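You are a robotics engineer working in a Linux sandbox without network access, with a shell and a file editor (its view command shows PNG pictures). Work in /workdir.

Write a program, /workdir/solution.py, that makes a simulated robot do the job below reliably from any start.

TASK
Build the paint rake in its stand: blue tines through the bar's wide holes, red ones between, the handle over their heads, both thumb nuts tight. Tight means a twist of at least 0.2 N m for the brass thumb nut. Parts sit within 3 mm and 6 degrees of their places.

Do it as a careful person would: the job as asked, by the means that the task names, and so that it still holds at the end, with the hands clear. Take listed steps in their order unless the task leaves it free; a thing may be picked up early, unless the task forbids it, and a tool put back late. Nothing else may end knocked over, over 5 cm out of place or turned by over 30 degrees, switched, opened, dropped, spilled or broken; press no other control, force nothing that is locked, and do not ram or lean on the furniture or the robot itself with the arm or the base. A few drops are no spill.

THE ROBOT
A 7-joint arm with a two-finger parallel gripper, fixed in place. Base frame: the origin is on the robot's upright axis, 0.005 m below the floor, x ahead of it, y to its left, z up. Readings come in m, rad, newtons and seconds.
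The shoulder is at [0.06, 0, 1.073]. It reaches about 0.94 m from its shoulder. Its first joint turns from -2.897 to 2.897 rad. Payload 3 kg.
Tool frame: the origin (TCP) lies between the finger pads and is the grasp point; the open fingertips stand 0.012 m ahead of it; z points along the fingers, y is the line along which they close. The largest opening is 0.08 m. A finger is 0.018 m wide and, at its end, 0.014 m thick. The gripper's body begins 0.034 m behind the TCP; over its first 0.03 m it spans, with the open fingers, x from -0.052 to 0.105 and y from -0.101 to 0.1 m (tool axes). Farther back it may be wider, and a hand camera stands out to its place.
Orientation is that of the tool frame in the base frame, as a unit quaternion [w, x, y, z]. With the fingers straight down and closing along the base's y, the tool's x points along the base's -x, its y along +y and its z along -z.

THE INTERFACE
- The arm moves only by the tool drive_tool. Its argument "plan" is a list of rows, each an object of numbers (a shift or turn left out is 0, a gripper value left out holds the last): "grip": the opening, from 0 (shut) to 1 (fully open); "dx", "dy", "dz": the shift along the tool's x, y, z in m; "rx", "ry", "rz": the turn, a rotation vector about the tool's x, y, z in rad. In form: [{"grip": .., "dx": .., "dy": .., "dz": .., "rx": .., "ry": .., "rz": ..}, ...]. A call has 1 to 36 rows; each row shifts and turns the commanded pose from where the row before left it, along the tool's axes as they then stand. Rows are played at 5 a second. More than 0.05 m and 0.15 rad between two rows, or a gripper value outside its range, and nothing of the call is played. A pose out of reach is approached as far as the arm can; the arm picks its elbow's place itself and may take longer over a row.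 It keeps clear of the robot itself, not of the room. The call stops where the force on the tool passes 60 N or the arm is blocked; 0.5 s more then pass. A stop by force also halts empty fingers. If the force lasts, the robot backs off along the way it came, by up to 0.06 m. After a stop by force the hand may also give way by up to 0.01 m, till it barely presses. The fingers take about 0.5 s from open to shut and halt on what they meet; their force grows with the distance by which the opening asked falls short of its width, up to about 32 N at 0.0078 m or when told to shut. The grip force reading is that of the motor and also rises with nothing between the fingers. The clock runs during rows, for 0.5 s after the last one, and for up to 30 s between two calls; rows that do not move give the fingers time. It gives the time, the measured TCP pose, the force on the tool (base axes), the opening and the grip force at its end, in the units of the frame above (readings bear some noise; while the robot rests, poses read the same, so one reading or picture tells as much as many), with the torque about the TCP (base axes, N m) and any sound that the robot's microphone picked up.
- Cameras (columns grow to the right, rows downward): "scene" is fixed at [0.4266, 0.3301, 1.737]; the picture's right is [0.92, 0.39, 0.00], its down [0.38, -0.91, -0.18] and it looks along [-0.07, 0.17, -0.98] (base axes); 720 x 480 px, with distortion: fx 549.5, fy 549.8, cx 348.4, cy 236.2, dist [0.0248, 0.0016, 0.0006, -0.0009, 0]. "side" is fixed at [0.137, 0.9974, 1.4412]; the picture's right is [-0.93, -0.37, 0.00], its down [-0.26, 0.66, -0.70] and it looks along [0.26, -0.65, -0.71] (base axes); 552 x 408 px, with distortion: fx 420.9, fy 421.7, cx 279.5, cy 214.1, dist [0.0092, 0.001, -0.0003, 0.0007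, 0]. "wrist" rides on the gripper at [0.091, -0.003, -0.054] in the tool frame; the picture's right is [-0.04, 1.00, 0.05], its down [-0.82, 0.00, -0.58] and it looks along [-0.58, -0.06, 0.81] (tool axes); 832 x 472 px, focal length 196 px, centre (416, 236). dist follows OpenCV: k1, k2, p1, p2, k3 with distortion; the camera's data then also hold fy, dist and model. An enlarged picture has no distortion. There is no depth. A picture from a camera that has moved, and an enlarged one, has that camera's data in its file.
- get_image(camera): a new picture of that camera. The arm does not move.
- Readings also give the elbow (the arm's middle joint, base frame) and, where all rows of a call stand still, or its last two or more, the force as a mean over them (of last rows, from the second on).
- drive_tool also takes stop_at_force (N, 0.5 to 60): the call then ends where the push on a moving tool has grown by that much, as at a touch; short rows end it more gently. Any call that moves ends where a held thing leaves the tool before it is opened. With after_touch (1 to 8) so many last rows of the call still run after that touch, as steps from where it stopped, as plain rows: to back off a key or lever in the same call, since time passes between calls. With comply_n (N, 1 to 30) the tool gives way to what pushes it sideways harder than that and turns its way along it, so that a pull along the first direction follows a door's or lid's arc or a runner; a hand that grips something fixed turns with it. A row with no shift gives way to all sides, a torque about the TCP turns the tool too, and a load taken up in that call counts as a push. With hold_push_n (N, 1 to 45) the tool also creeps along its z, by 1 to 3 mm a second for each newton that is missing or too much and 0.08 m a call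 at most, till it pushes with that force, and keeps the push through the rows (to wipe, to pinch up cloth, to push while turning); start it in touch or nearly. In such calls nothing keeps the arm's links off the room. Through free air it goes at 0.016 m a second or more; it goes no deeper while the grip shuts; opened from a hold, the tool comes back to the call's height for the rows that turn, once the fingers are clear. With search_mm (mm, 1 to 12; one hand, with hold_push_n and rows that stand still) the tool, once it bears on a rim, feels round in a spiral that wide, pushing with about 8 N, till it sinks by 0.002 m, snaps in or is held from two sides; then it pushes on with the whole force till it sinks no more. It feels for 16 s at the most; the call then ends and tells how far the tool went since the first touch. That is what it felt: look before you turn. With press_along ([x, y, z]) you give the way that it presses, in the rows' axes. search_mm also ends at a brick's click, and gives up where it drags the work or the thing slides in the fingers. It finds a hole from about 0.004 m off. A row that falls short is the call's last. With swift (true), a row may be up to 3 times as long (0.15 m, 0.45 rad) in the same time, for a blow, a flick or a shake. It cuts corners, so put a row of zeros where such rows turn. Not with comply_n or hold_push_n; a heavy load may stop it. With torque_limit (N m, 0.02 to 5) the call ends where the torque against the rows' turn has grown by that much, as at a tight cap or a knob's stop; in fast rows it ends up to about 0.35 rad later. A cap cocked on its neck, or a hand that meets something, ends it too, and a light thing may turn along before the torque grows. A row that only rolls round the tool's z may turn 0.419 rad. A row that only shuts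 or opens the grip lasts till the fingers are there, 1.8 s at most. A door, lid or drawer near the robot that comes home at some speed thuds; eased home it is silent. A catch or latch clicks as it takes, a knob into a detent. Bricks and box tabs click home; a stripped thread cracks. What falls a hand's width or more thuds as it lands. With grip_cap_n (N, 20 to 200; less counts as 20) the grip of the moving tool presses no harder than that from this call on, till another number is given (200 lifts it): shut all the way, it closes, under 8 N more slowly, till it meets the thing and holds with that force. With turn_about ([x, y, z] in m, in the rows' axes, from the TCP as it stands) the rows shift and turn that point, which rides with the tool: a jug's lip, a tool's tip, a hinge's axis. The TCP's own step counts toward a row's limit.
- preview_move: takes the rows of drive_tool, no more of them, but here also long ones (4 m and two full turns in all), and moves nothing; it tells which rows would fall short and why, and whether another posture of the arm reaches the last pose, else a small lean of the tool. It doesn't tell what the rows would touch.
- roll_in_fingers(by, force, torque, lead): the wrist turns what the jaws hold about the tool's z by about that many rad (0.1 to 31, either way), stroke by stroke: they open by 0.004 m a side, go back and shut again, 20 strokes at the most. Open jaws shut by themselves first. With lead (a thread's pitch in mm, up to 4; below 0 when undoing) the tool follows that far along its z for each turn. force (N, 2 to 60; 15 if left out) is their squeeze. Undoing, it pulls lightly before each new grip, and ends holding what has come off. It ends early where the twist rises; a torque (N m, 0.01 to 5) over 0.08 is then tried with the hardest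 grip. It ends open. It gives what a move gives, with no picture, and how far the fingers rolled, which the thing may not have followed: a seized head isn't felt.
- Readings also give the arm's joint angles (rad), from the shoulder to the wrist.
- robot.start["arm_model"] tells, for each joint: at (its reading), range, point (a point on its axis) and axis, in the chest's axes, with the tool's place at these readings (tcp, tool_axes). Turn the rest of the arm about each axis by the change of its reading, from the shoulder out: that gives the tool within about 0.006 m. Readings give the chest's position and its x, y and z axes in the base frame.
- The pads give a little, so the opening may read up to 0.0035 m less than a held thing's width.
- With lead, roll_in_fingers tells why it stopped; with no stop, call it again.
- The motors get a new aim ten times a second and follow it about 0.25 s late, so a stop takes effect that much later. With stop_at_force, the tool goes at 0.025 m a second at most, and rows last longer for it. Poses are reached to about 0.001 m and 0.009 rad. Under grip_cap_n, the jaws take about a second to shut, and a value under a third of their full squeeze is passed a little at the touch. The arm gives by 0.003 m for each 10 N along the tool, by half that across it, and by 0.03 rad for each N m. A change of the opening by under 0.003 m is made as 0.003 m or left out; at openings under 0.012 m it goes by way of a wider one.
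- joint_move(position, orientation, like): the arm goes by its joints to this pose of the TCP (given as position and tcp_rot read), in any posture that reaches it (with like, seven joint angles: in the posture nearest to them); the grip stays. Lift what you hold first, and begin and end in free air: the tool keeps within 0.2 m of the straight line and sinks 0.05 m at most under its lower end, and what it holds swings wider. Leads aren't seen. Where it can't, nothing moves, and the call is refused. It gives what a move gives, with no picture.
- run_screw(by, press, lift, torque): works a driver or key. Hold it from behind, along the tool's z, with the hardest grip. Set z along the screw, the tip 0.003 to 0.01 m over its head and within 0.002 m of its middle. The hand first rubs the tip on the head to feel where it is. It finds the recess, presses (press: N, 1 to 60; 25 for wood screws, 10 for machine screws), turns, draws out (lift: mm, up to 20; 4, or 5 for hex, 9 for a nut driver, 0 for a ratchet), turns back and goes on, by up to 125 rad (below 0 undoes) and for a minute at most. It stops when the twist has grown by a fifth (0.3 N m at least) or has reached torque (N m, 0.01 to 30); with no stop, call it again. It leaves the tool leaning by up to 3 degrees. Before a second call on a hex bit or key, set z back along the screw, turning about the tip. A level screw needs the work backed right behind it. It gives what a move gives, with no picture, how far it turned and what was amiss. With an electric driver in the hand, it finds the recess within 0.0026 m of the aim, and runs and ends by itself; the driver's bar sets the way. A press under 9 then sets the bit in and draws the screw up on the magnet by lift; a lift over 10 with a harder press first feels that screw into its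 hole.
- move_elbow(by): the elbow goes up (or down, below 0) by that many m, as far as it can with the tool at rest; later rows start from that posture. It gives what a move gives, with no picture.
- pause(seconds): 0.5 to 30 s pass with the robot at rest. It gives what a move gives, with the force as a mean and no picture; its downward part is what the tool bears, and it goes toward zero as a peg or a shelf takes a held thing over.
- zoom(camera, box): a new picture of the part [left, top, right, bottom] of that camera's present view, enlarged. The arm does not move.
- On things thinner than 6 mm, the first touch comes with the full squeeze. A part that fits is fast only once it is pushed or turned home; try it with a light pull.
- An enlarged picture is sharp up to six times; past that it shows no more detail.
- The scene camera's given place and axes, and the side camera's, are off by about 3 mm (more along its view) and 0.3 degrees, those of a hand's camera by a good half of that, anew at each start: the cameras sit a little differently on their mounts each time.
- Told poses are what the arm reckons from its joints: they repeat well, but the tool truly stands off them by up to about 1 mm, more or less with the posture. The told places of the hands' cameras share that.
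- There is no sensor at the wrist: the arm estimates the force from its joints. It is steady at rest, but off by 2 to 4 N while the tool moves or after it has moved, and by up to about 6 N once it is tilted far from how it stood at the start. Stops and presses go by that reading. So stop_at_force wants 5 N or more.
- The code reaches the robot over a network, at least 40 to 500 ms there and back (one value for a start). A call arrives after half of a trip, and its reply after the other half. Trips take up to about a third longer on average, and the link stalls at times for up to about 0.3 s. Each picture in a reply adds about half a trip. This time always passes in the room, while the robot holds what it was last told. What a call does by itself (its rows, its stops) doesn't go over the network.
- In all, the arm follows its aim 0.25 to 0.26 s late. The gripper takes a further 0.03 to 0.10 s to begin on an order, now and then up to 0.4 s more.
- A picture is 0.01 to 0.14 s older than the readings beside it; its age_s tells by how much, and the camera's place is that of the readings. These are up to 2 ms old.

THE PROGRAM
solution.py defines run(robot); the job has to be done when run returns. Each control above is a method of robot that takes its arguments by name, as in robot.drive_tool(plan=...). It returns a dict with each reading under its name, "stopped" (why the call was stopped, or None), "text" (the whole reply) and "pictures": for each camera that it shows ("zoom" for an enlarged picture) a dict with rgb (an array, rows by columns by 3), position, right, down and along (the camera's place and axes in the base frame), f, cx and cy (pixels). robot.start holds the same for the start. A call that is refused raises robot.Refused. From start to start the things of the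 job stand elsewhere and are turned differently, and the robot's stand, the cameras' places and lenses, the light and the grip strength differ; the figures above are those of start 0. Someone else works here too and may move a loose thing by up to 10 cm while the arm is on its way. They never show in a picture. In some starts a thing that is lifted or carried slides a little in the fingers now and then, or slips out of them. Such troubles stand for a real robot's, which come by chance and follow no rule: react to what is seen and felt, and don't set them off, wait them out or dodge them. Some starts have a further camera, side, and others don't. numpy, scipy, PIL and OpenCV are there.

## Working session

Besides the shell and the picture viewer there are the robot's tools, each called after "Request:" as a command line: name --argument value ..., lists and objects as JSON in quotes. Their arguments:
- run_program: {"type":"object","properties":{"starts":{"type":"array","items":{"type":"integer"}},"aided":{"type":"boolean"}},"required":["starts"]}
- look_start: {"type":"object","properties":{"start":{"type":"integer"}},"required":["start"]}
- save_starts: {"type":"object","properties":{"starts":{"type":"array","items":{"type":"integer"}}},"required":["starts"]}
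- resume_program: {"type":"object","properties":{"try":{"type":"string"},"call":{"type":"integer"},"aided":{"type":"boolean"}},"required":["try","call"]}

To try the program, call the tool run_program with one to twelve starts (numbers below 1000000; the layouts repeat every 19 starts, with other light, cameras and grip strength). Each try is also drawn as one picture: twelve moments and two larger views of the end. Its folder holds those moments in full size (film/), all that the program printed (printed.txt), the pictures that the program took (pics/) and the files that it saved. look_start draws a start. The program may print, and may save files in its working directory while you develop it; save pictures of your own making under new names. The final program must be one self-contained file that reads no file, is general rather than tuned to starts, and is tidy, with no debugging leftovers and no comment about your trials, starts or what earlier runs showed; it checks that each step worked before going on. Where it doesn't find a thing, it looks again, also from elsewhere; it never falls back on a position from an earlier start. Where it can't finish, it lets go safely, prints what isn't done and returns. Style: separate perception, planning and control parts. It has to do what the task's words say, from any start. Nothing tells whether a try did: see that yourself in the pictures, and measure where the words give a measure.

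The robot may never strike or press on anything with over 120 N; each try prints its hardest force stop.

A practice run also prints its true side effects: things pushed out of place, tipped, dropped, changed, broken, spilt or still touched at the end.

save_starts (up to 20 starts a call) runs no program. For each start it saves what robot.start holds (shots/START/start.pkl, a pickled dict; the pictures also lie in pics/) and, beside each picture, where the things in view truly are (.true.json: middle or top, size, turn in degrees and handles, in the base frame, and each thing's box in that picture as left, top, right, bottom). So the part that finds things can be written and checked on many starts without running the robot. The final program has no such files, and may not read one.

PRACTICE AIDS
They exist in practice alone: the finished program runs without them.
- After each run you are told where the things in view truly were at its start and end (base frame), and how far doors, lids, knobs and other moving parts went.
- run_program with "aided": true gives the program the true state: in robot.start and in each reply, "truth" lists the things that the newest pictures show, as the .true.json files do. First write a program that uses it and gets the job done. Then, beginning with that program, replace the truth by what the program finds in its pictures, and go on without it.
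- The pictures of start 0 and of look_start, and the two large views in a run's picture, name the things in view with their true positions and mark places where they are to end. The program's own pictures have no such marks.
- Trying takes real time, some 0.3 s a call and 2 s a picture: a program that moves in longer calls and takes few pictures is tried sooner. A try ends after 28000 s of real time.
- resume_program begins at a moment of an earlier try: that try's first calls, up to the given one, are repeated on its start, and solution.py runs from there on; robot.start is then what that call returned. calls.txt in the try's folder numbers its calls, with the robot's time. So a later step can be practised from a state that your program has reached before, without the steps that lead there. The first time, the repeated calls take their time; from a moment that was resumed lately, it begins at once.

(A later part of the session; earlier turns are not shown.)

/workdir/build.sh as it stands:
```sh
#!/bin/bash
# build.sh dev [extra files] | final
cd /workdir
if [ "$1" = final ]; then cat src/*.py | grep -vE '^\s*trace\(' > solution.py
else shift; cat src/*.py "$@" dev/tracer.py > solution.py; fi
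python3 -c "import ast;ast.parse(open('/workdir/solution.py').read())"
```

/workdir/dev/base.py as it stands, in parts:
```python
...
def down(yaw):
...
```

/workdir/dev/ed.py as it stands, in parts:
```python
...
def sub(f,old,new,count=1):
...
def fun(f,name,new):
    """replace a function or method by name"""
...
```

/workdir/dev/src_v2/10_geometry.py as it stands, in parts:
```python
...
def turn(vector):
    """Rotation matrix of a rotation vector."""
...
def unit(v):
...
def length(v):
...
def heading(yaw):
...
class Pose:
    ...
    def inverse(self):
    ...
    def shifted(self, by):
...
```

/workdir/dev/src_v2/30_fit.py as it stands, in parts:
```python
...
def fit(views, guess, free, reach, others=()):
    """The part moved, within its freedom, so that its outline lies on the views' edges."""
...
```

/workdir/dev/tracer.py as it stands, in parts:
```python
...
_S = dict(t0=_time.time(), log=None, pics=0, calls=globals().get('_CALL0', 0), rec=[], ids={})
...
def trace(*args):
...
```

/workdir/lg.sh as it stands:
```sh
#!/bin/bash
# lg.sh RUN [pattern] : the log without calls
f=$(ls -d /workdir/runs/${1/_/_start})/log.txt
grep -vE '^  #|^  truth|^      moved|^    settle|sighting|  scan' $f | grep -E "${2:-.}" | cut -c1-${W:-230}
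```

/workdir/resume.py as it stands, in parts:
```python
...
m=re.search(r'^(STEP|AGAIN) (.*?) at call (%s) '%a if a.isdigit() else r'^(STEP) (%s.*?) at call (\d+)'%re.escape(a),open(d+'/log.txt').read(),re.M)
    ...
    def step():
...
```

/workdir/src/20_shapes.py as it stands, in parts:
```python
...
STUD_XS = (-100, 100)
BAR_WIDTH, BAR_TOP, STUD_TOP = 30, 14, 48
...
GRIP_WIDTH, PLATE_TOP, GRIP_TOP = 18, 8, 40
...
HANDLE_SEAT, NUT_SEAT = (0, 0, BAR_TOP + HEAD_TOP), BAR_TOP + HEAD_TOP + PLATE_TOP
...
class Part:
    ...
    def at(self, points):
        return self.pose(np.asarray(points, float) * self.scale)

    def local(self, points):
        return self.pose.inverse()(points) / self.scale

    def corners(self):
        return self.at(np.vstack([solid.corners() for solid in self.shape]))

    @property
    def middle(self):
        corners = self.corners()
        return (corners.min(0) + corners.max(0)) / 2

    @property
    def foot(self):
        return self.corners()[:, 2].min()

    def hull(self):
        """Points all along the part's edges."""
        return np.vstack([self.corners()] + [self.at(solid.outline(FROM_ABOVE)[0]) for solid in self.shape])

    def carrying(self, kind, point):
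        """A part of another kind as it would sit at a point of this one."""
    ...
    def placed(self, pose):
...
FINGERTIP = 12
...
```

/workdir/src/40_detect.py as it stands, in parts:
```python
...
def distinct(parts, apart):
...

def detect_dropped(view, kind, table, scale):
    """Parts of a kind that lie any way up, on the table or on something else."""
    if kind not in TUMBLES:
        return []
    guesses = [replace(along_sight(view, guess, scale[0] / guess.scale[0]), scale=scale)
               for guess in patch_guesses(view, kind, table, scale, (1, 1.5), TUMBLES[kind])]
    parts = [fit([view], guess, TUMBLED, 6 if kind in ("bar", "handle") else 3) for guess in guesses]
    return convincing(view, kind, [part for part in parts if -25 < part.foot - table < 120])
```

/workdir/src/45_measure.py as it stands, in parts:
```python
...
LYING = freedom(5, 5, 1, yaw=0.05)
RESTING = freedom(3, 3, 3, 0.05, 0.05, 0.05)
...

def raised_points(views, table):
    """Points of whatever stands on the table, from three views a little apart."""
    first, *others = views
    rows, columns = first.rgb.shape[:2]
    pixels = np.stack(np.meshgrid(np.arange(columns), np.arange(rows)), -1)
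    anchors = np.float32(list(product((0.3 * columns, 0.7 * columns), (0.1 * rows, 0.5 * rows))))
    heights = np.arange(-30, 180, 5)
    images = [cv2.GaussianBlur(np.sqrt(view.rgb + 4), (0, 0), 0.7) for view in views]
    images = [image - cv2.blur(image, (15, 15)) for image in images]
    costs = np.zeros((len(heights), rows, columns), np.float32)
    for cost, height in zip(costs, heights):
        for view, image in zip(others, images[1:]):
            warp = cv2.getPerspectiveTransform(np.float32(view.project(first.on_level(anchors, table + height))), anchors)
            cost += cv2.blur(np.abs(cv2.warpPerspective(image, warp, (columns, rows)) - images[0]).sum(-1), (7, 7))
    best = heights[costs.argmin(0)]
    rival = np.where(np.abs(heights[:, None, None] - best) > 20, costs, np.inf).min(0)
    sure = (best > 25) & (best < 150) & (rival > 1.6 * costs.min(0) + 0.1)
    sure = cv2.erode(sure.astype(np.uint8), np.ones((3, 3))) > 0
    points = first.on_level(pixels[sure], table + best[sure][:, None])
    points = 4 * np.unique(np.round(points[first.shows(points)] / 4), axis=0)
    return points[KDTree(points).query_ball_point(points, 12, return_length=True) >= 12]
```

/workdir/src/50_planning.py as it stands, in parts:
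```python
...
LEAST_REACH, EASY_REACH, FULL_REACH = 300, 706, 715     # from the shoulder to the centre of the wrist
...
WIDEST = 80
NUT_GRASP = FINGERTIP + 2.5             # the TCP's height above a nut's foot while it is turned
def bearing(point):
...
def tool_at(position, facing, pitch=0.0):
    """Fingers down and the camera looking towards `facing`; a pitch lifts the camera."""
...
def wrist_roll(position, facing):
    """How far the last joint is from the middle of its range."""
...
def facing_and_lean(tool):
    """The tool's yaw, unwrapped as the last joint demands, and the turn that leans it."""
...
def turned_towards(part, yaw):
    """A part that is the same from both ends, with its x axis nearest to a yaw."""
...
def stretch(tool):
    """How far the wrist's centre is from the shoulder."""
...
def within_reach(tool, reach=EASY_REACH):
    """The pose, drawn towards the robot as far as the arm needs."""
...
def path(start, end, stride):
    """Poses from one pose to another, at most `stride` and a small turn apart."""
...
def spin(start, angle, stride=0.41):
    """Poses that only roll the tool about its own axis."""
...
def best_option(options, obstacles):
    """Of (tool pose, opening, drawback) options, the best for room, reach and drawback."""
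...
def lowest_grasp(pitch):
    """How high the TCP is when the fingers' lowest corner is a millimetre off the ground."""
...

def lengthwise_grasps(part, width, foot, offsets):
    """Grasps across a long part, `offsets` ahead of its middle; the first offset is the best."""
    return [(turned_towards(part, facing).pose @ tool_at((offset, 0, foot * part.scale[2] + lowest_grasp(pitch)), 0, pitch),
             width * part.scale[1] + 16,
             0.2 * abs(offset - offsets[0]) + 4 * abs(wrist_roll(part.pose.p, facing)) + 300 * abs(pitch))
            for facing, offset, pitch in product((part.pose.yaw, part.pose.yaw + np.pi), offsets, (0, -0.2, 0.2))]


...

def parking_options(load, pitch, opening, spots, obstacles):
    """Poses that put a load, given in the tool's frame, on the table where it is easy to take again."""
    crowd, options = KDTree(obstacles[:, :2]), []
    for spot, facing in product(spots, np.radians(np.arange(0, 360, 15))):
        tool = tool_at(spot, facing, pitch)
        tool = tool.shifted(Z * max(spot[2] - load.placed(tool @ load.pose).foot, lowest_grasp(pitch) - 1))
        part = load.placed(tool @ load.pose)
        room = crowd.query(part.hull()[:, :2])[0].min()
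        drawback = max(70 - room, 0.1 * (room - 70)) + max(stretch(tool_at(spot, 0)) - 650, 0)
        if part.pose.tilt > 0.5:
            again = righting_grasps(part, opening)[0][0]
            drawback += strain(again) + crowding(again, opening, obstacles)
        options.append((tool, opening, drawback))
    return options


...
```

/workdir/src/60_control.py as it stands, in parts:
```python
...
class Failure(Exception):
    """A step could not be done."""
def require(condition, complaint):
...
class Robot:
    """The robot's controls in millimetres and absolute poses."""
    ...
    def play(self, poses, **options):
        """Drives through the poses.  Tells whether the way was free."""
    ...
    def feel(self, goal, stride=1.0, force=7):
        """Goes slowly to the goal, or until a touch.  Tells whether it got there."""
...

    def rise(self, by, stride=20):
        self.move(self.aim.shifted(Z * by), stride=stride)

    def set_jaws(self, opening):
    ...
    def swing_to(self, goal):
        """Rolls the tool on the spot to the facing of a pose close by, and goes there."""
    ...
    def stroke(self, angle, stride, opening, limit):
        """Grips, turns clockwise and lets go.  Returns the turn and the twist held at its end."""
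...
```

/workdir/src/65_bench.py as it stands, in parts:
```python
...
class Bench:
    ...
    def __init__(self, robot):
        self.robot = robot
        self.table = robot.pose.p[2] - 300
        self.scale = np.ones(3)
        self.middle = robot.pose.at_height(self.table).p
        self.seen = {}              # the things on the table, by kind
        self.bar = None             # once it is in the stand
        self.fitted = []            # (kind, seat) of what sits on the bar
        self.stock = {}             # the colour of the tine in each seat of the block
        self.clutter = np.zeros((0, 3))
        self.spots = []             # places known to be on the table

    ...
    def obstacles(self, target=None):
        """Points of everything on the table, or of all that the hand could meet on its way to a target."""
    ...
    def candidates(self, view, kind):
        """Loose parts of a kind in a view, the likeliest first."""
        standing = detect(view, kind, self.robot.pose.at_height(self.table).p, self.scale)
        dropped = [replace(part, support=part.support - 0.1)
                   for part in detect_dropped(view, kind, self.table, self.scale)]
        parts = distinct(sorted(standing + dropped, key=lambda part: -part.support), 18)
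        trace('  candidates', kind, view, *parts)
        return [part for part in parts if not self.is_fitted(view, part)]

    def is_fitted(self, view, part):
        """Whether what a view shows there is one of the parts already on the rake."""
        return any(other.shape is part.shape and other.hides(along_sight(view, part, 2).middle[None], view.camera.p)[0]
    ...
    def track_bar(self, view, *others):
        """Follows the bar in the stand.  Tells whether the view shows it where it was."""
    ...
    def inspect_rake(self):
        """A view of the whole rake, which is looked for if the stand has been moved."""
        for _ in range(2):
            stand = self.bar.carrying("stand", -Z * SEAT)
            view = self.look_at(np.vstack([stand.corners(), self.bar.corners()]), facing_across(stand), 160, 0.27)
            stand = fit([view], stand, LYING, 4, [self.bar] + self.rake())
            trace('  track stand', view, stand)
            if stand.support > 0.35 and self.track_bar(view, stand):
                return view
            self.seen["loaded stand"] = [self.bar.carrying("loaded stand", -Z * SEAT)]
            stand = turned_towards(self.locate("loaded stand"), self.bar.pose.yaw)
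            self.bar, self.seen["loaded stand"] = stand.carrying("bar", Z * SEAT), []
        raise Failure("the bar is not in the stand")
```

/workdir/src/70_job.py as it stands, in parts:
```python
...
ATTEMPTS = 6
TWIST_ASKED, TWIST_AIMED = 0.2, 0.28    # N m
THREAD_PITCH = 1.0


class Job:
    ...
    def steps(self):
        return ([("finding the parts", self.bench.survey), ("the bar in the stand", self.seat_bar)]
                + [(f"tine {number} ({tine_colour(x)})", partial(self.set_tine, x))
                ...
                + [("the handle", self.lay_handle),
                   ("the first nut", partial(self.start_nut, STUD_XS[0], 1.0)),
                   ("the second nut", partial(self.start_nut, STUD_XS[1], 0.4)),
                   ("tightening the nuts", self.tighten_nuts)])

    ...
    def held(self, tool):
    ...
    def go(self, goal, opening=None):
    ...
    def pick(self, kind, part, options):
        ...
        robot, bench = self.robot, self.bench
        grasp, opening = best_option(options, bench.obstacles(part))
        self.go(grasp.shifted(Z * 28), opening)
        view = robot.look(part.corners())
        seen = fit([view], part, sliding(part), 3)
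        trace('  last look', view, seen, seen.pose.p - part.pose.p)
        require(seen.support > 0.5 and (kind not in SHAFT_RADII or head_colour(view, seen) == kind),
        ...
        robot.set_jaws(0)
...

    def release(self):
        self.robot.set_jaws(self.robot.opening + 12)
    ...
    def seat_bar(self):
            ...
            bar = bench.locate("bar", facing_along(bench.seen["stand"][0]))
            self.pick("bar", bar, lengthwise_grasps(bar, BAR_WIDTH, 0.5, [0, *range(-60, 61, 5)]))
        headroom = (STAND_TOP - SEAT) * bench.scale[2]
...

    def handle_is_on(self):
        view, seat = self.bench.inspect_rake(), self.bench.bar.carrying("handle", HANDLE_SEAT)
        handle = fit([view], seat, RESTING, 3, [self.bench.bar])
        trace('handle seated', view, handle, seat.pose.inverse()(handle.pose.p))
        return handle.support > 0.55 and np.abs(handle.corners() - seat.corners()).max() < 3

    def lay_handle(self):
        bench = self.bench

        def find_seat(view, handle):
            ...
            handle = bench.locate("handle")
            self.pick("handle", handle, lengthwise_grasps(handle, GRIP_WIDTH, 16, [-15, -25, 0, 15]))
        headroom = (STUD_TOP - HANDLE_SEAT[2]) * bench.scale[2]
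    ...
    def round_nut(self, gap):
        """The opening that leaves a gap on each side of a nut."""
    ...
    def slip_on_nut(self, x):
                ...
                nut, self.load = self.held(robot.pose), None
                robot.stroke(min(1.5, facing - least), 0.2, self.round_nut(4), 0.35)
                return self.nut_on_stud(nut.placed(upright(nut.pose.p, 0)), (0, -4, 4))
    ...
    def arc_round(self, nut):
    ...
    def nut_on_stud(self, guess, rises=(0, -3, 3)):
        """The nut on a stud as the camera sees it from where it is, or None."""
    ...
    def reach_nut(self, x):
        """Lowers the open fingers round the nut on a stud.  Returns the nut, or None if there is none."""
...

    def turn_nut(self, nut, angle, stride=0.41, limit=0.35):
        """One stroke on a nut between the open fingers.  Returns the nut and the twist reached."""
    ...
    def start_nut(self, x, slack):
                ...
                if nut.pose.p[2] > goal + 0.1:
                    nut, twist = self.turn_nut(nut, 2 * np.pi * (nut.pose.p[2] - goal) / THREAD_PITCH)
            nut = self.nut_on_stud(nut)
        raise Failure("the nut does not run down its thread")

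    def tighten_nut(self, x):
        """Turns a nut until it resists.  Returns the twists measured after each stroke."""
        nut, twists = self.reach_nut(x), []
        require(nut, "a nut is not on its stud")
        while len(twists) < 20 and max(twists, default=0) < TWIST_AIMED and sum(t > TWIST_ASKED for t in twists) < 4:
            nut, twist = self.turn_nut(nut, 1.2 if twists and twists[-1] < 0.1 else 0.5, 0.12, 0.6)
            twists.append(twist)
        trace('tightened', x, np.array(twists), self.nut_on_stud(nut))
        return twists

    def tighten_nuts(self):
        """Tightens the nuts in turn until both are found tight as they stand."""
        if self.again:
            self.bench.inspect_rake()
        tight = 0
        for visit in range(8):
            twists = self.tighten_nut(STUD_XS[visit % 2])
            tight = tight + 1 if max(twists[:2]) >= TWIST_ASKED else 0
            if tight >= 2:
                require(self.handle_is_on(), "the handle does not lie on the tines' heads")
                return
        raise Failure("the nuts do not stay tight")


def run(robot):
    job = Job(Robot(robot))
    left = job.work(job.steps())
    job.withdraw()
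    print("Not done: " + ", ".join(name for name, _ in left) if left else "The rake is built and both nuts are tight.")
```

```bash
cd /workdir && cat > /tmp/e.py <<'E'
exec(open('/workdir/dev/ed.py').read())
fun('60','stroke','''
    def run_on(self, angle, opening, stride=0.41):
        """Grips a nut, turns it clockwise while it turns freely, and lets go.  Returns the turn."""
        self.set_jaws(0)
        facing, pressed = facing_and_lean(self.pose)[0], self.aim.shifted(-Z * 0.8)
        self.play([pressed] + spin(pressed, angle, stride), torque_limit=0.4)
        require(self.holds, "there is no nut between the fingers")
        self.set_jaws(opening)
        trace('    stroke', facing - facing_and_lean(self.pose)[0])
        return facing - facing_and_lean(self.pose)[0]

    def wind(self, angle, opening, twist):
        """Grips a nut and turns it step by step up to a twist.  Returns the twist that it held."""
        idle, moments = self.reply["moment"][2], []
        self.set_jaws(0)
        require(self.holds, "there is no nut between the fingers")
        for pose in spin(self.aim, angle, 0.24):
            self.play(path(self.aim, pose, 1))
            moments.append(self.reply["moment"][2])
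            if moments[-1] - idle > 1.3 * twist or np.mean(moments[-3:]) - idle > twist:
                break
        self.set_jaws(opening)
        trace('    wind', idle, np.array(moments), self.reply["moment"][2])
        return max(moments[-1], np.mean(moments[-3:])) - (idle + self.reply["moment"][2]) / 2
''')
sub('70','TWIST_ASKED, TWIST_AIMED = 0.2, 0.28 ','TWIST_ASKED, TWIST_AIMED = 0.2, 0.34 ')
sub('70','robot.stroke(min(1.5, facing - least), 0.2, self.round_nut(4), 0.35)','robot.run_on(min(1.5, facing - least), self.round_nut(4), 0.2)')
sub('70','STUD_XS[0], 1.0','STUD_XS[0], 0.7')
fun('70','turn_nut','''
    def swing_back(self, nut, angle):
        """Turns the open fingers back round a nut for a stroke.  Returns the turn that there is room for."""
        least, most = self.arc_round(nut)
        facing = np.clip(facing_and_lean(self.robot.aim)[0], min(least + angle, most), most)
        self.robot.swing_to(tool_at(nut.pose.p + Z * NUT_GRASP, facing))
        return min(angle, facing - least)
''')
sub('70','''                    nut, twist = self.turn_nut(nut, 2 * np.pi * (nut.pose.p[2] - goal) / THREAD_PITCH)
''','''                    angle = self.swing_back(nut, (nut.pose.p[2] - goal) / THREAD_LEAD)
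                    turned = self.robot.run_on(angle, self.round_nut(4))
                    nut = nut.placed(nut.pose.shifted(-Z * THREAD_LEAD * turned))
''')
sub('70','THREAD_PITCH = 1.0\n','THREAD_LEAD = 1.0 / (2 * np.pi)         # mm for each radian\n')
fun('70','tighten_nut','''
    def tighten_nut(self, x):
        """Turns a nut until it resists or the pads slip.  Returns the twists held in each stroke."""
        nut, twists, turned = self.reach_nut(x), [], 0
        while turned < 9 and max(twists, default=0) < TWIST_AIMED and sum(t > TWIST_ASKED for t in twists) < 2:
            require(nut, "a nut is not on its stud")
            angle = self.swing_back(nut, 3.0)
            twists.append(self.robot.wind(angle, self.round_nut(4), TWIST_AIMED))
            nut, turned = self.nut_on_stud(nut), turned + max(angle, 1)
        trace('tightened', x, np.array(twists), nut)
        return twists
''')
fun('70','tighten_nuts','''
    def tighten_nuts(self):
        """Tightens the nuts in turn, twice over, since each may settle the handle under the other."""
        if self.again:
            self.bench.inspect_rake()
        twists = [max(self.tighten_nut(x)) for x in STUD_XS * (1 if self.again else 2)]
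        require(min(twists[-2:]) > TWIST_ASKED, "a nut does not get tight")
        print("The nuts held twists of {:.2f} and {:.2f} N m.".format(*twists[-2:]))

    def centre_rake(self):
        """Checks the finished rake, and shifts it back if the twisting has pushed it aside in the stand."""
        robot, bench = self.robot, self.bench
        for _ in range(3):
            require(self.handle_is_on(), "the handle does not lie on the tines' heads")
            offset = (bench.stand.pose.p - bench.bar.pose.p) * [1, 1, 0]
            trace('off centre', offset)
            if length(offset) < 1.2:
                return
            handle = bench.bar.carrying("handle", HANDLE_SEAT)
            grasp, opening = best_option(handle_grasps(handle), bench.obstacles(handle))
            self.go(grasp.shifted(Z * 28), opening)
            robot.feel(grasp, stride=4)
            robot.set_jaws(0)
            robot.feel(grasp.shifted(offset), stride=0.3, force=15)
            self.release()
        require(length(offset) < 3, "the rake sits askew in the stand")
''')
sub('70','''("tightening the nuts", self.tighten_nuts)])''','''("tightening the nuts", self.tighten_nuts), ("the last check", self.centre_rake)])''')
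fun('70','handle_is_on','''
    def handle_is_on(self):
        bench = self.bench
        view, seat = bench.inspect_rake(), bench.bar.carrying("handle", HANDLE_SEAT)
        handle = fit([view], seat, RESTING, 3, [bench.bar] + bench.rake("nut"))
        trace('handle seated', view, handle, seat.pose.inverse()(handle.pose.p))
        holes = [(x, 0, PLATE_TOP) for x in STUD_XS]
        return handle.support > 0.5 and np.abs(handle.at(holes) - seat.at(holes)).max() < 3
''')
sub('70','lengthwise_grasps(handle, GRIP_WIDTH, 16, [-15, -25, 0, 15])','handle_grasps(handle)')
sub('70','lengthwise_grasps(bar, BAR_WIDTH, 0.5, [0, *range(-60, 61, 5)])','bar_grasps(bar)')
fun('50','lengthwise_grasps','''
def lengthwise_grasps(part, width, foot, offsets, leans):
    """Grasps across a long part, `offsets` ahead of its middle; the first offset is the best."""
    options = []
    for facing, offset, pitch, lean in product(part.pose.yaw + np.array([0, np.pi]), offsets, (0, -0.2, 0.2), leans):
        grasp = tool_at((offset, 0, foot * part.scale[2] + lowest_grasp(pitch)), 0, pitch) @ Pose(turn(X * lean))
        drawback = 0.2 * abs(offset - offsets[0]) + 4 * abs(wrist_roll(part.pose.p, facing))
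        options.append((turned_towards(part, facing).pose @ grasp, width * part.scale[1] + 16,
                        drawback + 300 * (abs(pitch) + abs(lean))))
    return options


def bar_grasps(bar):
    return lengthwise_grasps(bar, BAR_WIDTH, 0.5, (0, *range(-60, 61, 5)), (0,))


def handle_grasps(handle):
    return lengthwise_grasps(handle, GRIP_WIDTH, 16, (-15, -25, 0, 15), (0, -0.15, 0.15, -0.3, 0.3))
''')
sub('50','''def parking_options(''','''def raking_options(part):
    """Poses that set the tip of one wide open finger on a part that is too far away to grasp."""
    hull = part.hull()
    top = hull[hull[:, 2] > hull[:, 2].max() - 1.5]
    top = np.append(top[:, :2].mean(0), top[:, 2].max())
    return [(tool_at(top, facing, pitch) @ Pose(p=np.array([9, side * (WIDEST / 2 + 4), -FINGERTIP])), WIDEST, 10 * pitch)
            for facing, pitch, side in product(np.radians(np.arange(0, 360, 6)), (0.4, 0.6, 0.8, 1.0), (-1, 1))]


def parking_options(''')
sub('70','''        grasp, opening = best_option(options, bench.obstacles(part))
        self.go(''','''        grasp, opening = best_option(options, bench.obstacles(part))
        if stretch(grasp) > FULL_REACH + 2:
            self.rake_in(part)
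            raise Failure("the part was out of reach and has been drawn nearer")
        self.go(''')
sub('70','''    def release(self):''','''    def rake_in(self, part):
        """Draws a part towards the robot under one fingertip."""
        robot = self.robot
        touch, opening = best_option(raking_options(part), self.bench.obstacles(part))
        self.go(within_reach(touch.shifted(Z * 25), FULL_REACH), opening)
        robot.feel(touch.shifted(Z * 6), stride=4)
        robot.feel(touch.shifted(-Z * 5), force=5)
        pressed = robot.aim.shifted(-Z * 1.5)
        robot.play([pressed] + path(pressed, pressed.shifted(-60 * heading(bearing(part.pose.p))), 3))
        robot.rise(25)

    def release(self):''')
fun('65','rake','''
    def rake(self, *kinds):
        """What sits on the bar, or those of it that are of some kinds."""
        return [self.bar.carrying(kind, seat) for kind, seat in self.fitted if kind in kinds or not kinds]
''')
sub('65','''        self.bar = None             # once it is in the stand
''','''        self.bar = None             # once it is in the stand
        self.stand = None           # as last seen under the bar
''')
sub('65','''            stand = fit([view], stand, LYING, 4, [self.bar] + self.rake())
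            trace('  track stand', view, stand)
            if stand.support > 0.35 and self.track_bar(view, stand):''','''            self.stand = fit([view], stand, LYING, 4, [self.bar] + self.rake())
            trace('  track stand', view, self.stand)
            if self.stand.support > 0.35 and self.track_bar(view, self.stand):''')
fun('65','is_fitted','')
sub('65','''        return [part for part in parts if not self.is_fitted(view, part)]''','''        return [part for part in parts if not any(in_line(view, part, other) for other in self.rake(kind))]''')
sub('40','''def detect_dropped(''','''def in_line(view, part, other):
    """Whether two parts are at the same place in a view."""
    return length(np.cross(unit(part.middle - view.camera.p), other.middle - view.camera.p)) < 10


def detect_dropped(''')
sub('65','''        dropped = [replace(part, support=part.support - 0.1)
                   for part in detect_dropped(view, kind, self.table, self.scale)]
        parts = distinct(sorted(standing + dropped, key=lambda part: -part.support), 18)
        trace('  candidates', kind, view, *parts)
        return [part for part in parts if not any(in_line(view, part, other) for other in self.rake(kind))]''','''        dropped = [replace(part, support=part.support - 0.1)
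                   for part in detect_dropped(view, kind, self.table, self.scale)]
        parts = []
        for part in sorted(standing + dropped, key=lambda part: -part.support):
            if not any(in_line(view, part, other) for other in parts + self.rake(kind)):
                parts.append(part)
        trace('  candidates', kind, view, *parts)
        return parts''')
E
python3 /tmp/e.py; python3 resume.py 015_15 230
```

```text
015_start15 230
```

Request:
resume_program --try "015_start15" --call 230 --aided true

```text
start 15: the program ran to its end; ended at 1242 s after 656 calls; force stops 0; side effects: none; picture: runs/016_start15/film.png
truly, at the start (base frame, m): grey rake stand middle [0.6, 0.527, 0.749], turned -14.0 degrees; rake bar middle [0.446, 0.485, 0.741], turned -33.0 degrees; broad blue tine middle [0.38, 0.667, 0.751], turned 47.0 degrees; fine red tine middle [0.351, 0.695, 0.751], turned 27.0 degrees; fine red tine middle [0.409, 0.638, 0.751], turned -63.0 degrees; fine red tine middle [0.411, 0.698, 0.751], turned -59.0 degrees; fine red tine middle [0.44, 0.67, 0.751], turned 15.0 degrees; broad blue tine middle [0.382, 0.727, 0.751], turned -121.0 degrees; rake handle middle [0.731, 0.285, 0.738], turned -29.0 degrees; brass thumb nut middle [0.794, 0.453, 0.725], turned -9.0 degrees; brass thumb nut middle [0.826, 0.403, 0.725], turned -177.0 degrees
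truly, at the end (base frame, m): grey rake stand middle [0.59, 0.518, 0.749], turned -16.0 degrees; rake bar middle [0.589, 0.518, 0.793], turned -16.0 degrees; broad blue tine middle [0.52, 0.538, 0.768], turned 37.0 degrees; fine red tine middle [0.575, 0.522, 0.768], turned -4.0 degrees; fine red tine middle [0.548, 0.53, 0.768], turned -94.0 degrees; fine red tine middle [0.63, 0.506, 0.768], turned -49.0 degrees; fine red tine middle [0.603, 0.514, 0.768], turned 22.0 degrees; broad blue tine middle [0.657, 0.498, 0.768], turned -120.0 degrees; rake handle middle [0.589, 0.519, 0.813], turned -16.0 degrees; brass thumb nut middle [0.687, 0.49, 0.808], turned -80.0 degrees; brass thumb nut middle [0.492, 0.546, 0.809], turned 129.0 degrees; white-tipped stir stick middle [0.765, 0.594, 0.784], turned 156.0 degrees; rubber dabber middle [0.545, 0.664, 0.757], turned -73.0 degrees; white paint cup middle [0.78, 0.587, 0.765], turned -43.0 degrees; plastic paint spreader middle [0.628, 0.696, 0.726], turned -71.0 degrees; fork middle [0.544, 0.773, 0.731], turned -73.0 degrees
the second nut: the part was out of reach and has been drawn nearer
the second nut: the part was out of reach and has been drawn nearer
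the second nut: the part was out of reach and has been drawn nearer
the second nut: the part was out of reach and has been drawn nearer
tightening the nuts: a nut does not get tight
tightening the nuts: a nut does not get tight
tightening the nuts: a nut does not get tight
The nuts held twists of 0.32 and 0.35 N m.
left []
```

```bash
cd /workdir; W=200 ./lg.sh 016_15 'wind|tightened|TROUBLE tigh|off centre|inspect nut|option|END'; awk '/inspect nut/{n++} n==1' runs/016_start15/log.txt | grep -v moved | sed -E "s/ q \[[^]]*\]//" | sed -n 4,12p | cut -c1-260
```

```text
inspect nut [pic 3 rec 4] <nut [876.3  375.6  719.91] yaw 0.00 tilt 0.0 sup 0.90>
      option <[875.63 355.41 736.44] [165.79  -0.    70.1 ]> 79.03 stretch 728.80 room 100.00 cost 2854.57
      option <[861.36 333.46 747.84] [152.28 -16.    83.19]> 80 stretch 706.46 room 100.00 cost 10.46
inspect nut [pic 6 rec 9] <nut [876.6  366.61 719.91] yaw 0.00 tilt 0.0 sup 0.90>
      option <[875.84 346.3  736.59] [165.79  -0.    70.1 ]> 79.03 stretch 725.34 room 100.00 cost 2159.52
      option <[857.26 326.07 748.  ] [148.98 -23.6   81.39]> 80 stretch 705.29 room 100.00 cost 10.00
inspect nut [pic 9 rec 13] <nut [877.52 366.52 720.78] yaw -0.00 tilt 0.0 sup 0.92>
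      option <[877.13 346.34 737.04] [165.79  -0.    70.1 ]> 79.03 stretch 726.32 room 100.00 cost 2356.68
      option <[862.86 324.39 748.44] [152.28 -16.    83.19]> 80 stretch 703.90 room 100.00 cost 10.00
inspect nut [pic 12 rec 18] <nut [892.63 363.85 719.91] yaw 0.25 tilt 0.0 sup 0.89>
      option <[891.75 343.49 736.66] [165.79  -0.    70.1 ]> 79.03 stretch 737.99 room 100.00 cost 4702.82
      option <[877.48 321.54 748.07] [152.28 -16.    83.19]> 80 stretch 715.49 room 100.00 cost 117.78
inspect nut [pic 15 rec 23] <nut [839.22 337.08 719.91] yaw 138.95 tilt 0.0 sup 0.95>
      option <[838.95 336.95 736.15] [174.4   -0.    44.53]> 38.98 stretch 705.69 room 67.19 cost 57.50
      option <[357.98 543.11 735.47] [-169.52  -22.32  -43.04]> 37.50 stretch 503.44 room 34.16 cost 0.59
inspect nut [pic 17 rec 25] <nut [357.42 543.26 719.93] yaw -164.84 tilt 0.1 sup 0.98>
      option <[357.5  543.61 732.66] [  81.76 -160.36   -0.  ]> 40.03 stretch 548.15 room 27.08 cost 0.70
    wind 0.07 [ 0.07  0.09  0.01  0.03  0.    0.04  0.04  0.07  0.03  0.07 -0.03  0.11  0.03] 0.15
    wind 0.09 [ 0.09  0.11  0.01  0.05  0.1   0.    0.11  0.05 -0.08  0.04  0.09  0.05  0.02] 0.13
    wind 0.17 [ 0.16  0.04 -0.04 -0.07 -0.02  0.05  0.03  0.08  0.03  0.09  0.1   0.21  0.14] 0.14
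tightened -100 [-0.07 -0.06 -0.01] <nut [687.63 490.57 803.37] yaw 164.03 tilt 0.0 sup 0.98>
    wind 0.08 [ 0.07  0.11  0.02  0.15  0.16  0.11  0.07 -0.04 -0.04 -0.05  0.02  0.09  0.08] 0.10
    wind 0.19 [ 0.06  0.18  0.11  0.1   0.11  0.01  0.04  0.11  0.05 -0.03  0.01  0.09  0.09] -0.02
    wind 0.05 [ 0.24  0.11  0.12  0.4   0.12  0.26  0.25 -0.04  0.36  0.06  0.21  0.15  0.42] 0.05
tightened 100 [-0.01  0.    0.37] <nut [492.11 546.12 803.16] yaw 164.03 tilt 0.0 sup 0.97>
    wind 0.21 [0.21 0.2  0.19 0.16 0.21 0.17 0.1  0.16 0.15 0.26 0.3  0.32 0.17] 0.17
    wind 0.06 [ 0.12  0.36  0.17  0.26  0.05 -0.04  0.33  0.    0.29  0.12  0.36  0.18 -0.06] 0.00
    wind -0.05 [ 0.07  0.33  0.19  0.14  0.2   0.    0.36  0.15  0.33 -0.02  0.13  0.22  0.02] 0.06
tightened -100 [0.07 0.13 0.12] <nut [687.72 490.52 802.9 ] yaw 164.03 tilt 0.0 sup 0.96>
    wind 0.13 [0.03 0.35 0.05 0.32 0.24 0.31 0.32 0.01 0.15 0.1  0.35 0.12 0.42] 0.09
    wind 0.06 [ 0.15  0.37  0.21  0.39  0.2   0.23  0.13 -0.04  0.26  0.09  0.39  0.23  0.33] 0.07
tightened 100 [0.31 0.27] <nut [492.25 546.07 803.33] yaw 164.03 tilt 0.0 sup 0.96>
TROUBLE tightening the nuts a nut does not get tight
    wind 0.04 [ 0.28  0.01  0.32  0.17  0.18  0.15 -0.07  0.18 -0.09  0.18  0.06  0.33  0.15] 0.09
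    wind 0.13 [ 0.2   0.1   0.29  0.06  0.35  0.13  0.37  0.19  0.18  0.19 -0.03  0.37  0.2 ] 0.13
    wind 0.11 [0.29 0.03 0.2  0.1  0.37 0.25 0.37 0.2  0.12 0.26 0.07 0.36 0.06] -0.01
tightened -100 [0.12 0.07 0.11] <nut [687.26 489.18 803.01] yaw 163.82 tilt 0.0 sup 0.97>
    wind 0.08 [0.14 0.44 0.18 0.4  0.22 0.24 0.33 0.   0.15 0.06 0.46 0.21 0.35] 0.06
    wind 0.16 [0.06 0.29 0.16 0.35 0.13 0.13 0.32 0.12 0.35 0.05 0.32 0.18 0.32] 0.12
    wind 0.12 [ 0.11  0.28  0.2   0.39  0.23 -0.04  0.32 -0.02  0.29  0.06  0.37  0.14  0.26] 0.07
tightened 100 [0.28 0.18 0.17] <nut [492.12 546.17 803.2 ] yaw 163.82 tilt 0.0 sup 0.98>
TROUBLE tightening the nuts a nut does not get tight
    wind 0.22 [ 0.34  0.16  0.24  0.19 -0.04  0.22  0.03  0.33  0.21  0.3   0.35  0.19  0.35] 0.21
    wind 0.17 [0.3  0.12 0.37 0.21 0.41 0.24 0.11 0.29 0.01 0.27 0.21 0.35 0.2 ] 0.09
    wind 0.20 [ 0.3   0.15  0.48  0.23  0.29  0.28  0.12  0.45 -0.07  0.31 -0.02  0.32  0.05] -0.05
tightened -100 [0.13 0.12 0.04] <nut [687.45 489.31 802.95] yaw 163.80 tilt 0.0 sup 0.97>
    wind 0.05 [0.13 0.4  0.16 0.33 0.2  0.09 0.22 0.06 0.3  0.11 0.29 0.17 0.32] 0.11
    wind -0.04 [ 0.1   0.32  0.06  0.17  0.15 -0.07  0.2   0.    0.35  0.17  0.37  0.3   0.22] 0.07
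tightened 100 [0.24 0.28] <nut [493.3  544.39 803.42] yaw 163.80 tilt 0.0 sup 0.98>
TROUBLE tightening the nuts a nut does not get tight
    wind 0.02 [0.15 0.4  0.05 0.32 0.04 0.39 0.2  0.32 0.12 0.   0.18 0.08 0.33] 0.07
    wind 0.13 [0.29 0.06 0.38 0.23 0.14 0.27 0.06 0.22 0.03 0.19 0.12 0.23 0.26] 0.04
    wind 0.06 [0.42] 0.13
tightened -100 [0.29 0.17 0.32] <nut [688.68 488.47 803.06] yaw 164.10 tilt 0.0 sup 0.95>
    wind 0.12 [ 0.19  0.36  0.14  0.22  0.   -0.15  0.24  0.04  0.35  0.17  0.33  0.13  0.08] 0.04
    wind 0.12 [ 0.01  0.37  0.15  0.12  0.25  0.04  0.2  -0.1   0.29  0.02  0.31  0.05 -0.01] -0.03
    wind -0.07 [0.21 0.34] 0.06
tightened 100 [0.1  0.07 0.35] <nut [492.52 545.49 803.36] yaw 164.10 tilt 0.0 sup 0.97>
off centre [ 0.71 -0.14 -0.  ]
END real 1026.90 pics 67
  #240 drive 29  t 398.60 [861.1 332.8 771.8] F [-1.3, 0.3, 3.4] Mz 0.17 open 79.90 0.10
  #241 drive 5 {'stop_at_force': 7} t 400.20 [861.6 333.7 754.3] F [-1.7, 0.1, 1.2] Mz 0.27 open 79.90 0.10
  #242 drive 12 {'stop_at_force': 5} t 403.30 [861.3 334.6 746.1] F [-0.1, -0.4, 2.4] Mz 0.29 open 79.90 0.10 STOP stopped in row 12: TOUCH
  #243 drive 21  t 408.10 [806.7 308.6 744.1] F [-0.1, -0.4, 2.3] Mz 0.24 open 79.90 0.10
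  truth ('brass thumb nut', (0.876, 0.368, 0.725), 175.0, 0)
  #244 drive 3  t 409.30 [807.2 308.6 769.3] F [-0.5, -0.9, 2.3] Mz 0.04 open 79.90 0.00
TROUBLE the second nut the part was out of reach and has been drawn nearer
  #245 drive 6  t 411.10 [807.1 308.6 769. ] F [-0.2, -1.0, 2.2] Mz 0.05 open 79.90 0.10
  #246 drive 6  t 412.90 [807.3 308.6 850.4] F [-1.6, -0.3, 3.1] Mz 0.03 open 79.90 0.00
```

```bash
cd /workdir && cat > /tmp/e.py <<'E'
exec(open('/workdir/dev/ed.py').read())
fun('60','wind','''
    def wind(self, angle, opening, twist, idle):
        """Grips a nut, turns it step by step up to a twist, and lets go.  Returns the twist reached.

        `idle` collects readings of the moment with open fingers, which give its zero.
        """
        idle.append(self.moment)
        self.set_jaws(0)
        require(self.holds, "there is no nut between the fingers")
        moments = []
        for pose in spin(self.aim, angle, 0.2):
            self.play([pose])
            moments.append(self.moment)
            if peak_twist(moments, idle) > twist:
                break
        self.set_jaws(opening)
        idle.append(self.moment)
        trace('    wind', np.mean(idle), np.array(moments), peak_twist(moments, idle))
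        return peak_twist(moments, idle)
''')
sub('60','''    @property
    def hand(self):''','''    @property
    def moment(self):
        return self.reply["moment"][2]

    @property
    def hand(self):''')
sub('60','''    def rise(self''','''    def drag(self, shift, force):
        """Moves sideways while pressing down."""
        self.play([self.aim] * 5 + path(self.aim, self.aim.shifted(shift), 2.5),
                  hold_push_n=force, press_along=(-self.aim.R[2]).tolist())
        self.aim = self.pose

    def rise(self''')
sub('45','''def raised_points(''','''def peak_twist(moments, idle):
    """The most twist that noisy readings vouch for.  It rises and falls as the pads slip over the knurls."""
    highest = np.sort(moments)[::-1] - np.mean(idle)
    return max(np.mean(highest[:count]) - doubt for count, doubt in zip(range(1, len(highest) + 1), (0.12, 0.06, 0.03)))


def raised_points(''')
fun('70','rake_in','''
    def rake_in(self, part):
        """Draws a part towards the robot under one fingertip."""
        robot = self.robot
        touch, opening = best_option(raking_options(part), self.bench.obstacles(part))
        self.go(within_reach(touch.shifted(Z * 25), FULL_REACH), opening)
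        robot.feel(touch.shifted(-Z), stride=3, force=10)
        robot.drag(-60 * heading(bearing(part.pose.p)), 9)
        robot.rise(25)
''')
fun('70','tighten_nut','''
    def tighten_nut(self, x):
        """Turns a nut until it resists firmly or the pads slip on it.  Returns the twist reached."""
        nut, twists, idle, turned = self.reach_nut(x), [0.0], [self.robot.moment], 0
        while turned < 14 and max(twists) < TWIST_AIMED and sum(twist > TWIST_ASKED for twist in twists) < 2:
            require(nut, "a nut is not on its stud")
            angle = self.swing_back(nut, 1.9 if twists[-1] > TWIST_ASKED else 2.9)
            twists.append(self.robot.wind(angle, self.round_nut(4), TWIST_AIMED + 0.03, idle))
            nut, turned = self.nut_on_stud(nut), turned + max(angle, 1)
        trace('tightened', x, np.array(twists), nut)
        return max(twists)
''')
sub('70','[max(self.tighten_nut(x)) for','[self.tighten_nut(x) for')
sub('70','0.2, 0.34 ','0.2, 0.33 ')
E
python3 /tmp/e.py
cat > dev/chaos.py <<'E'


_C = dict(armed=False, count=0, job=None)
_play = Robot.play
def _chaos_play(self, poses, **o):
    if _C['armed'] and self.holds and _C['job'].load and not o:
        if _C['count'] < len(poses):
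            k = _C['count']; _C['armed'] = False
            _play(self, poses[:k + 1]); trace('TESTDROP', self.pose.p)
            self.grip = self.opening + 7; _play(self, (poses[k + 1:k + 3] or [self.aim])); self.grip = 0; _play(self, [self.aim])
            self.reply['stopped'] = 'TEST DROP'
            return False
        _C['count'] -= len(poses)
    return _play(self, poses, **o)
Robot.play = _chaos_play
_steps = Job.steps
def _chaos_steps(self):
    _C['job'] = self; rng = np.random.default_rng(int(abs(self.robot.pose.p[0]) * 10) + globals().get('_SEED', 0))
    def wrap_step(name, step):
        def go():
            if not self.again:
                _C['armed'] = any(w in name for w in _DROP); _C['count'] = int(rng.integers(2, 12))
            step()
        return go
    return [(n, wrap_step(n, s)) for n, s in _steps(self)][:_LAST]
Job.steps = _chaos_steps
E
cat > /tmp/x.py <<'E'

def _stop(self, x): raise KeyError('stop')
Job.slip_on_nut = _stop
E
python3 resume.py 015_15 230 1 /tmp/x.py
```

```text
015_start15 230
```

Request:
resume_program --try "015_start15" --call 230 --aided true

```text
start 15: the program ran to its end; ended at 462 s after 40 calls; force stops 0; side effects: rake nut is still touched; picture: runs/017_start15/film.png
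truly, at the start (base frame, m): grey rake stand middle [0.6, 0.527, 0.749], turned -14.0 degrees; rake bar middle [0.446, 0.485, 0.741], turned -33.0 degrees; broad blue tine middle [0.38, 0.667, 0.751], turned 47.0 degrees; fine red tine middle [0.351, 0.695, 0.751], turned 27.0 degrees; fine red tine middle [0.409, 0.638, 0.751], turned -63.0 degrees; fine red tine middle [0.411, 0.698, 0.751], turned -59.0 degrees; fine red tine middle [0.44, 0.67, 0.751], turned 15.0 degrees; broad blue tine middle [0.382, 0.727, 0.751], turned -121.0 degrees; rake handle middle [0.731, 0.285, 0.738], turned -29.0 degrees; brass thumb nut middle [0.794, 0.453, 0.725], turned -9.0 degrees; brass thumb nut middle [0.826, 0.403, 0.725], turned -177.0 degrees
truly, at the end (base frame, m): grey rake stand middle [0.59, 0.518, 0.749], turned -16.0 degrees; rake bar middle [0.589, 0.518, 0.793], turned -16.0 degrees; rake handle middle [0.59, 0.518, 0.813], turned -16.0 degrees; brass thumb nut middle [0.687, 0.49, 0.81], turned -125.0 degrees; brass thumb nut middle [0.359, 0.544, 0.725], turned -171.0 degrees; tine block middle [0.395, 0.682, 0.742], turned -45.0 degrees; rubber dabber middle [0.545, 0.664, 0.757], turned -73.0 degrees; teaspoon middle [0.502, 0.78, 0.729], turned -69.0 degrees; fork middle [0.544, 0.773, 0.731], turned -73.0 degrees; tool tray middle [0.571, 0.761, 0.726], turned -73.0 degrees; plastic paint spreader middle [0.628, 0.696, 0.726], turned -71.0 degrees; clean stir stick middle [0.57, 0.806, 0.724], turned -72.0 degrees; wide-tooth comb middle [0.62, 0.816, 0.725], turned -70.0 degrees; white-tipped stir stick middle [0.765, 0.594, 0.784], turned 156.0 degrees; white paint cup middle [0.78, 0.587, 0.765], turned -43.0 degrees
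the second nut: the part was out of reach and has been drawn nearer
CRASH ~~~^^
  File "solution.py", line 1936, in step
    first()
    ~~~~~^^
  File "solution.py", line 1864, in start_nut
    nut = self.slip_on_nut(x)
  File "solution.py", line 1941, in _stop
    def _stop(self, x): raise KeyError('stop')
                        ^^^^^^^^^^^^^^^^^^^^^^
KeyError: 'stop'
```

```bash
cd /workdir && cat >> dev/tracer.py <<'E'
_trace0 = trace
def trace(*args):
    _trace0(*args)
    if _time.time() - _S['t0'] > globals().get('_LIMIT', 2000) and args[0] not in ('CRASH', 'END'): raise KeyError('development time limit')
E
printf '\n_DROP = ("tine",); _LAST = 8; _LIMIT = 1100\n' > /tmp/cfg.py && ./build.sh dev /tmp/cfg.py dev/chaos.py
```

```text
(no output)
```

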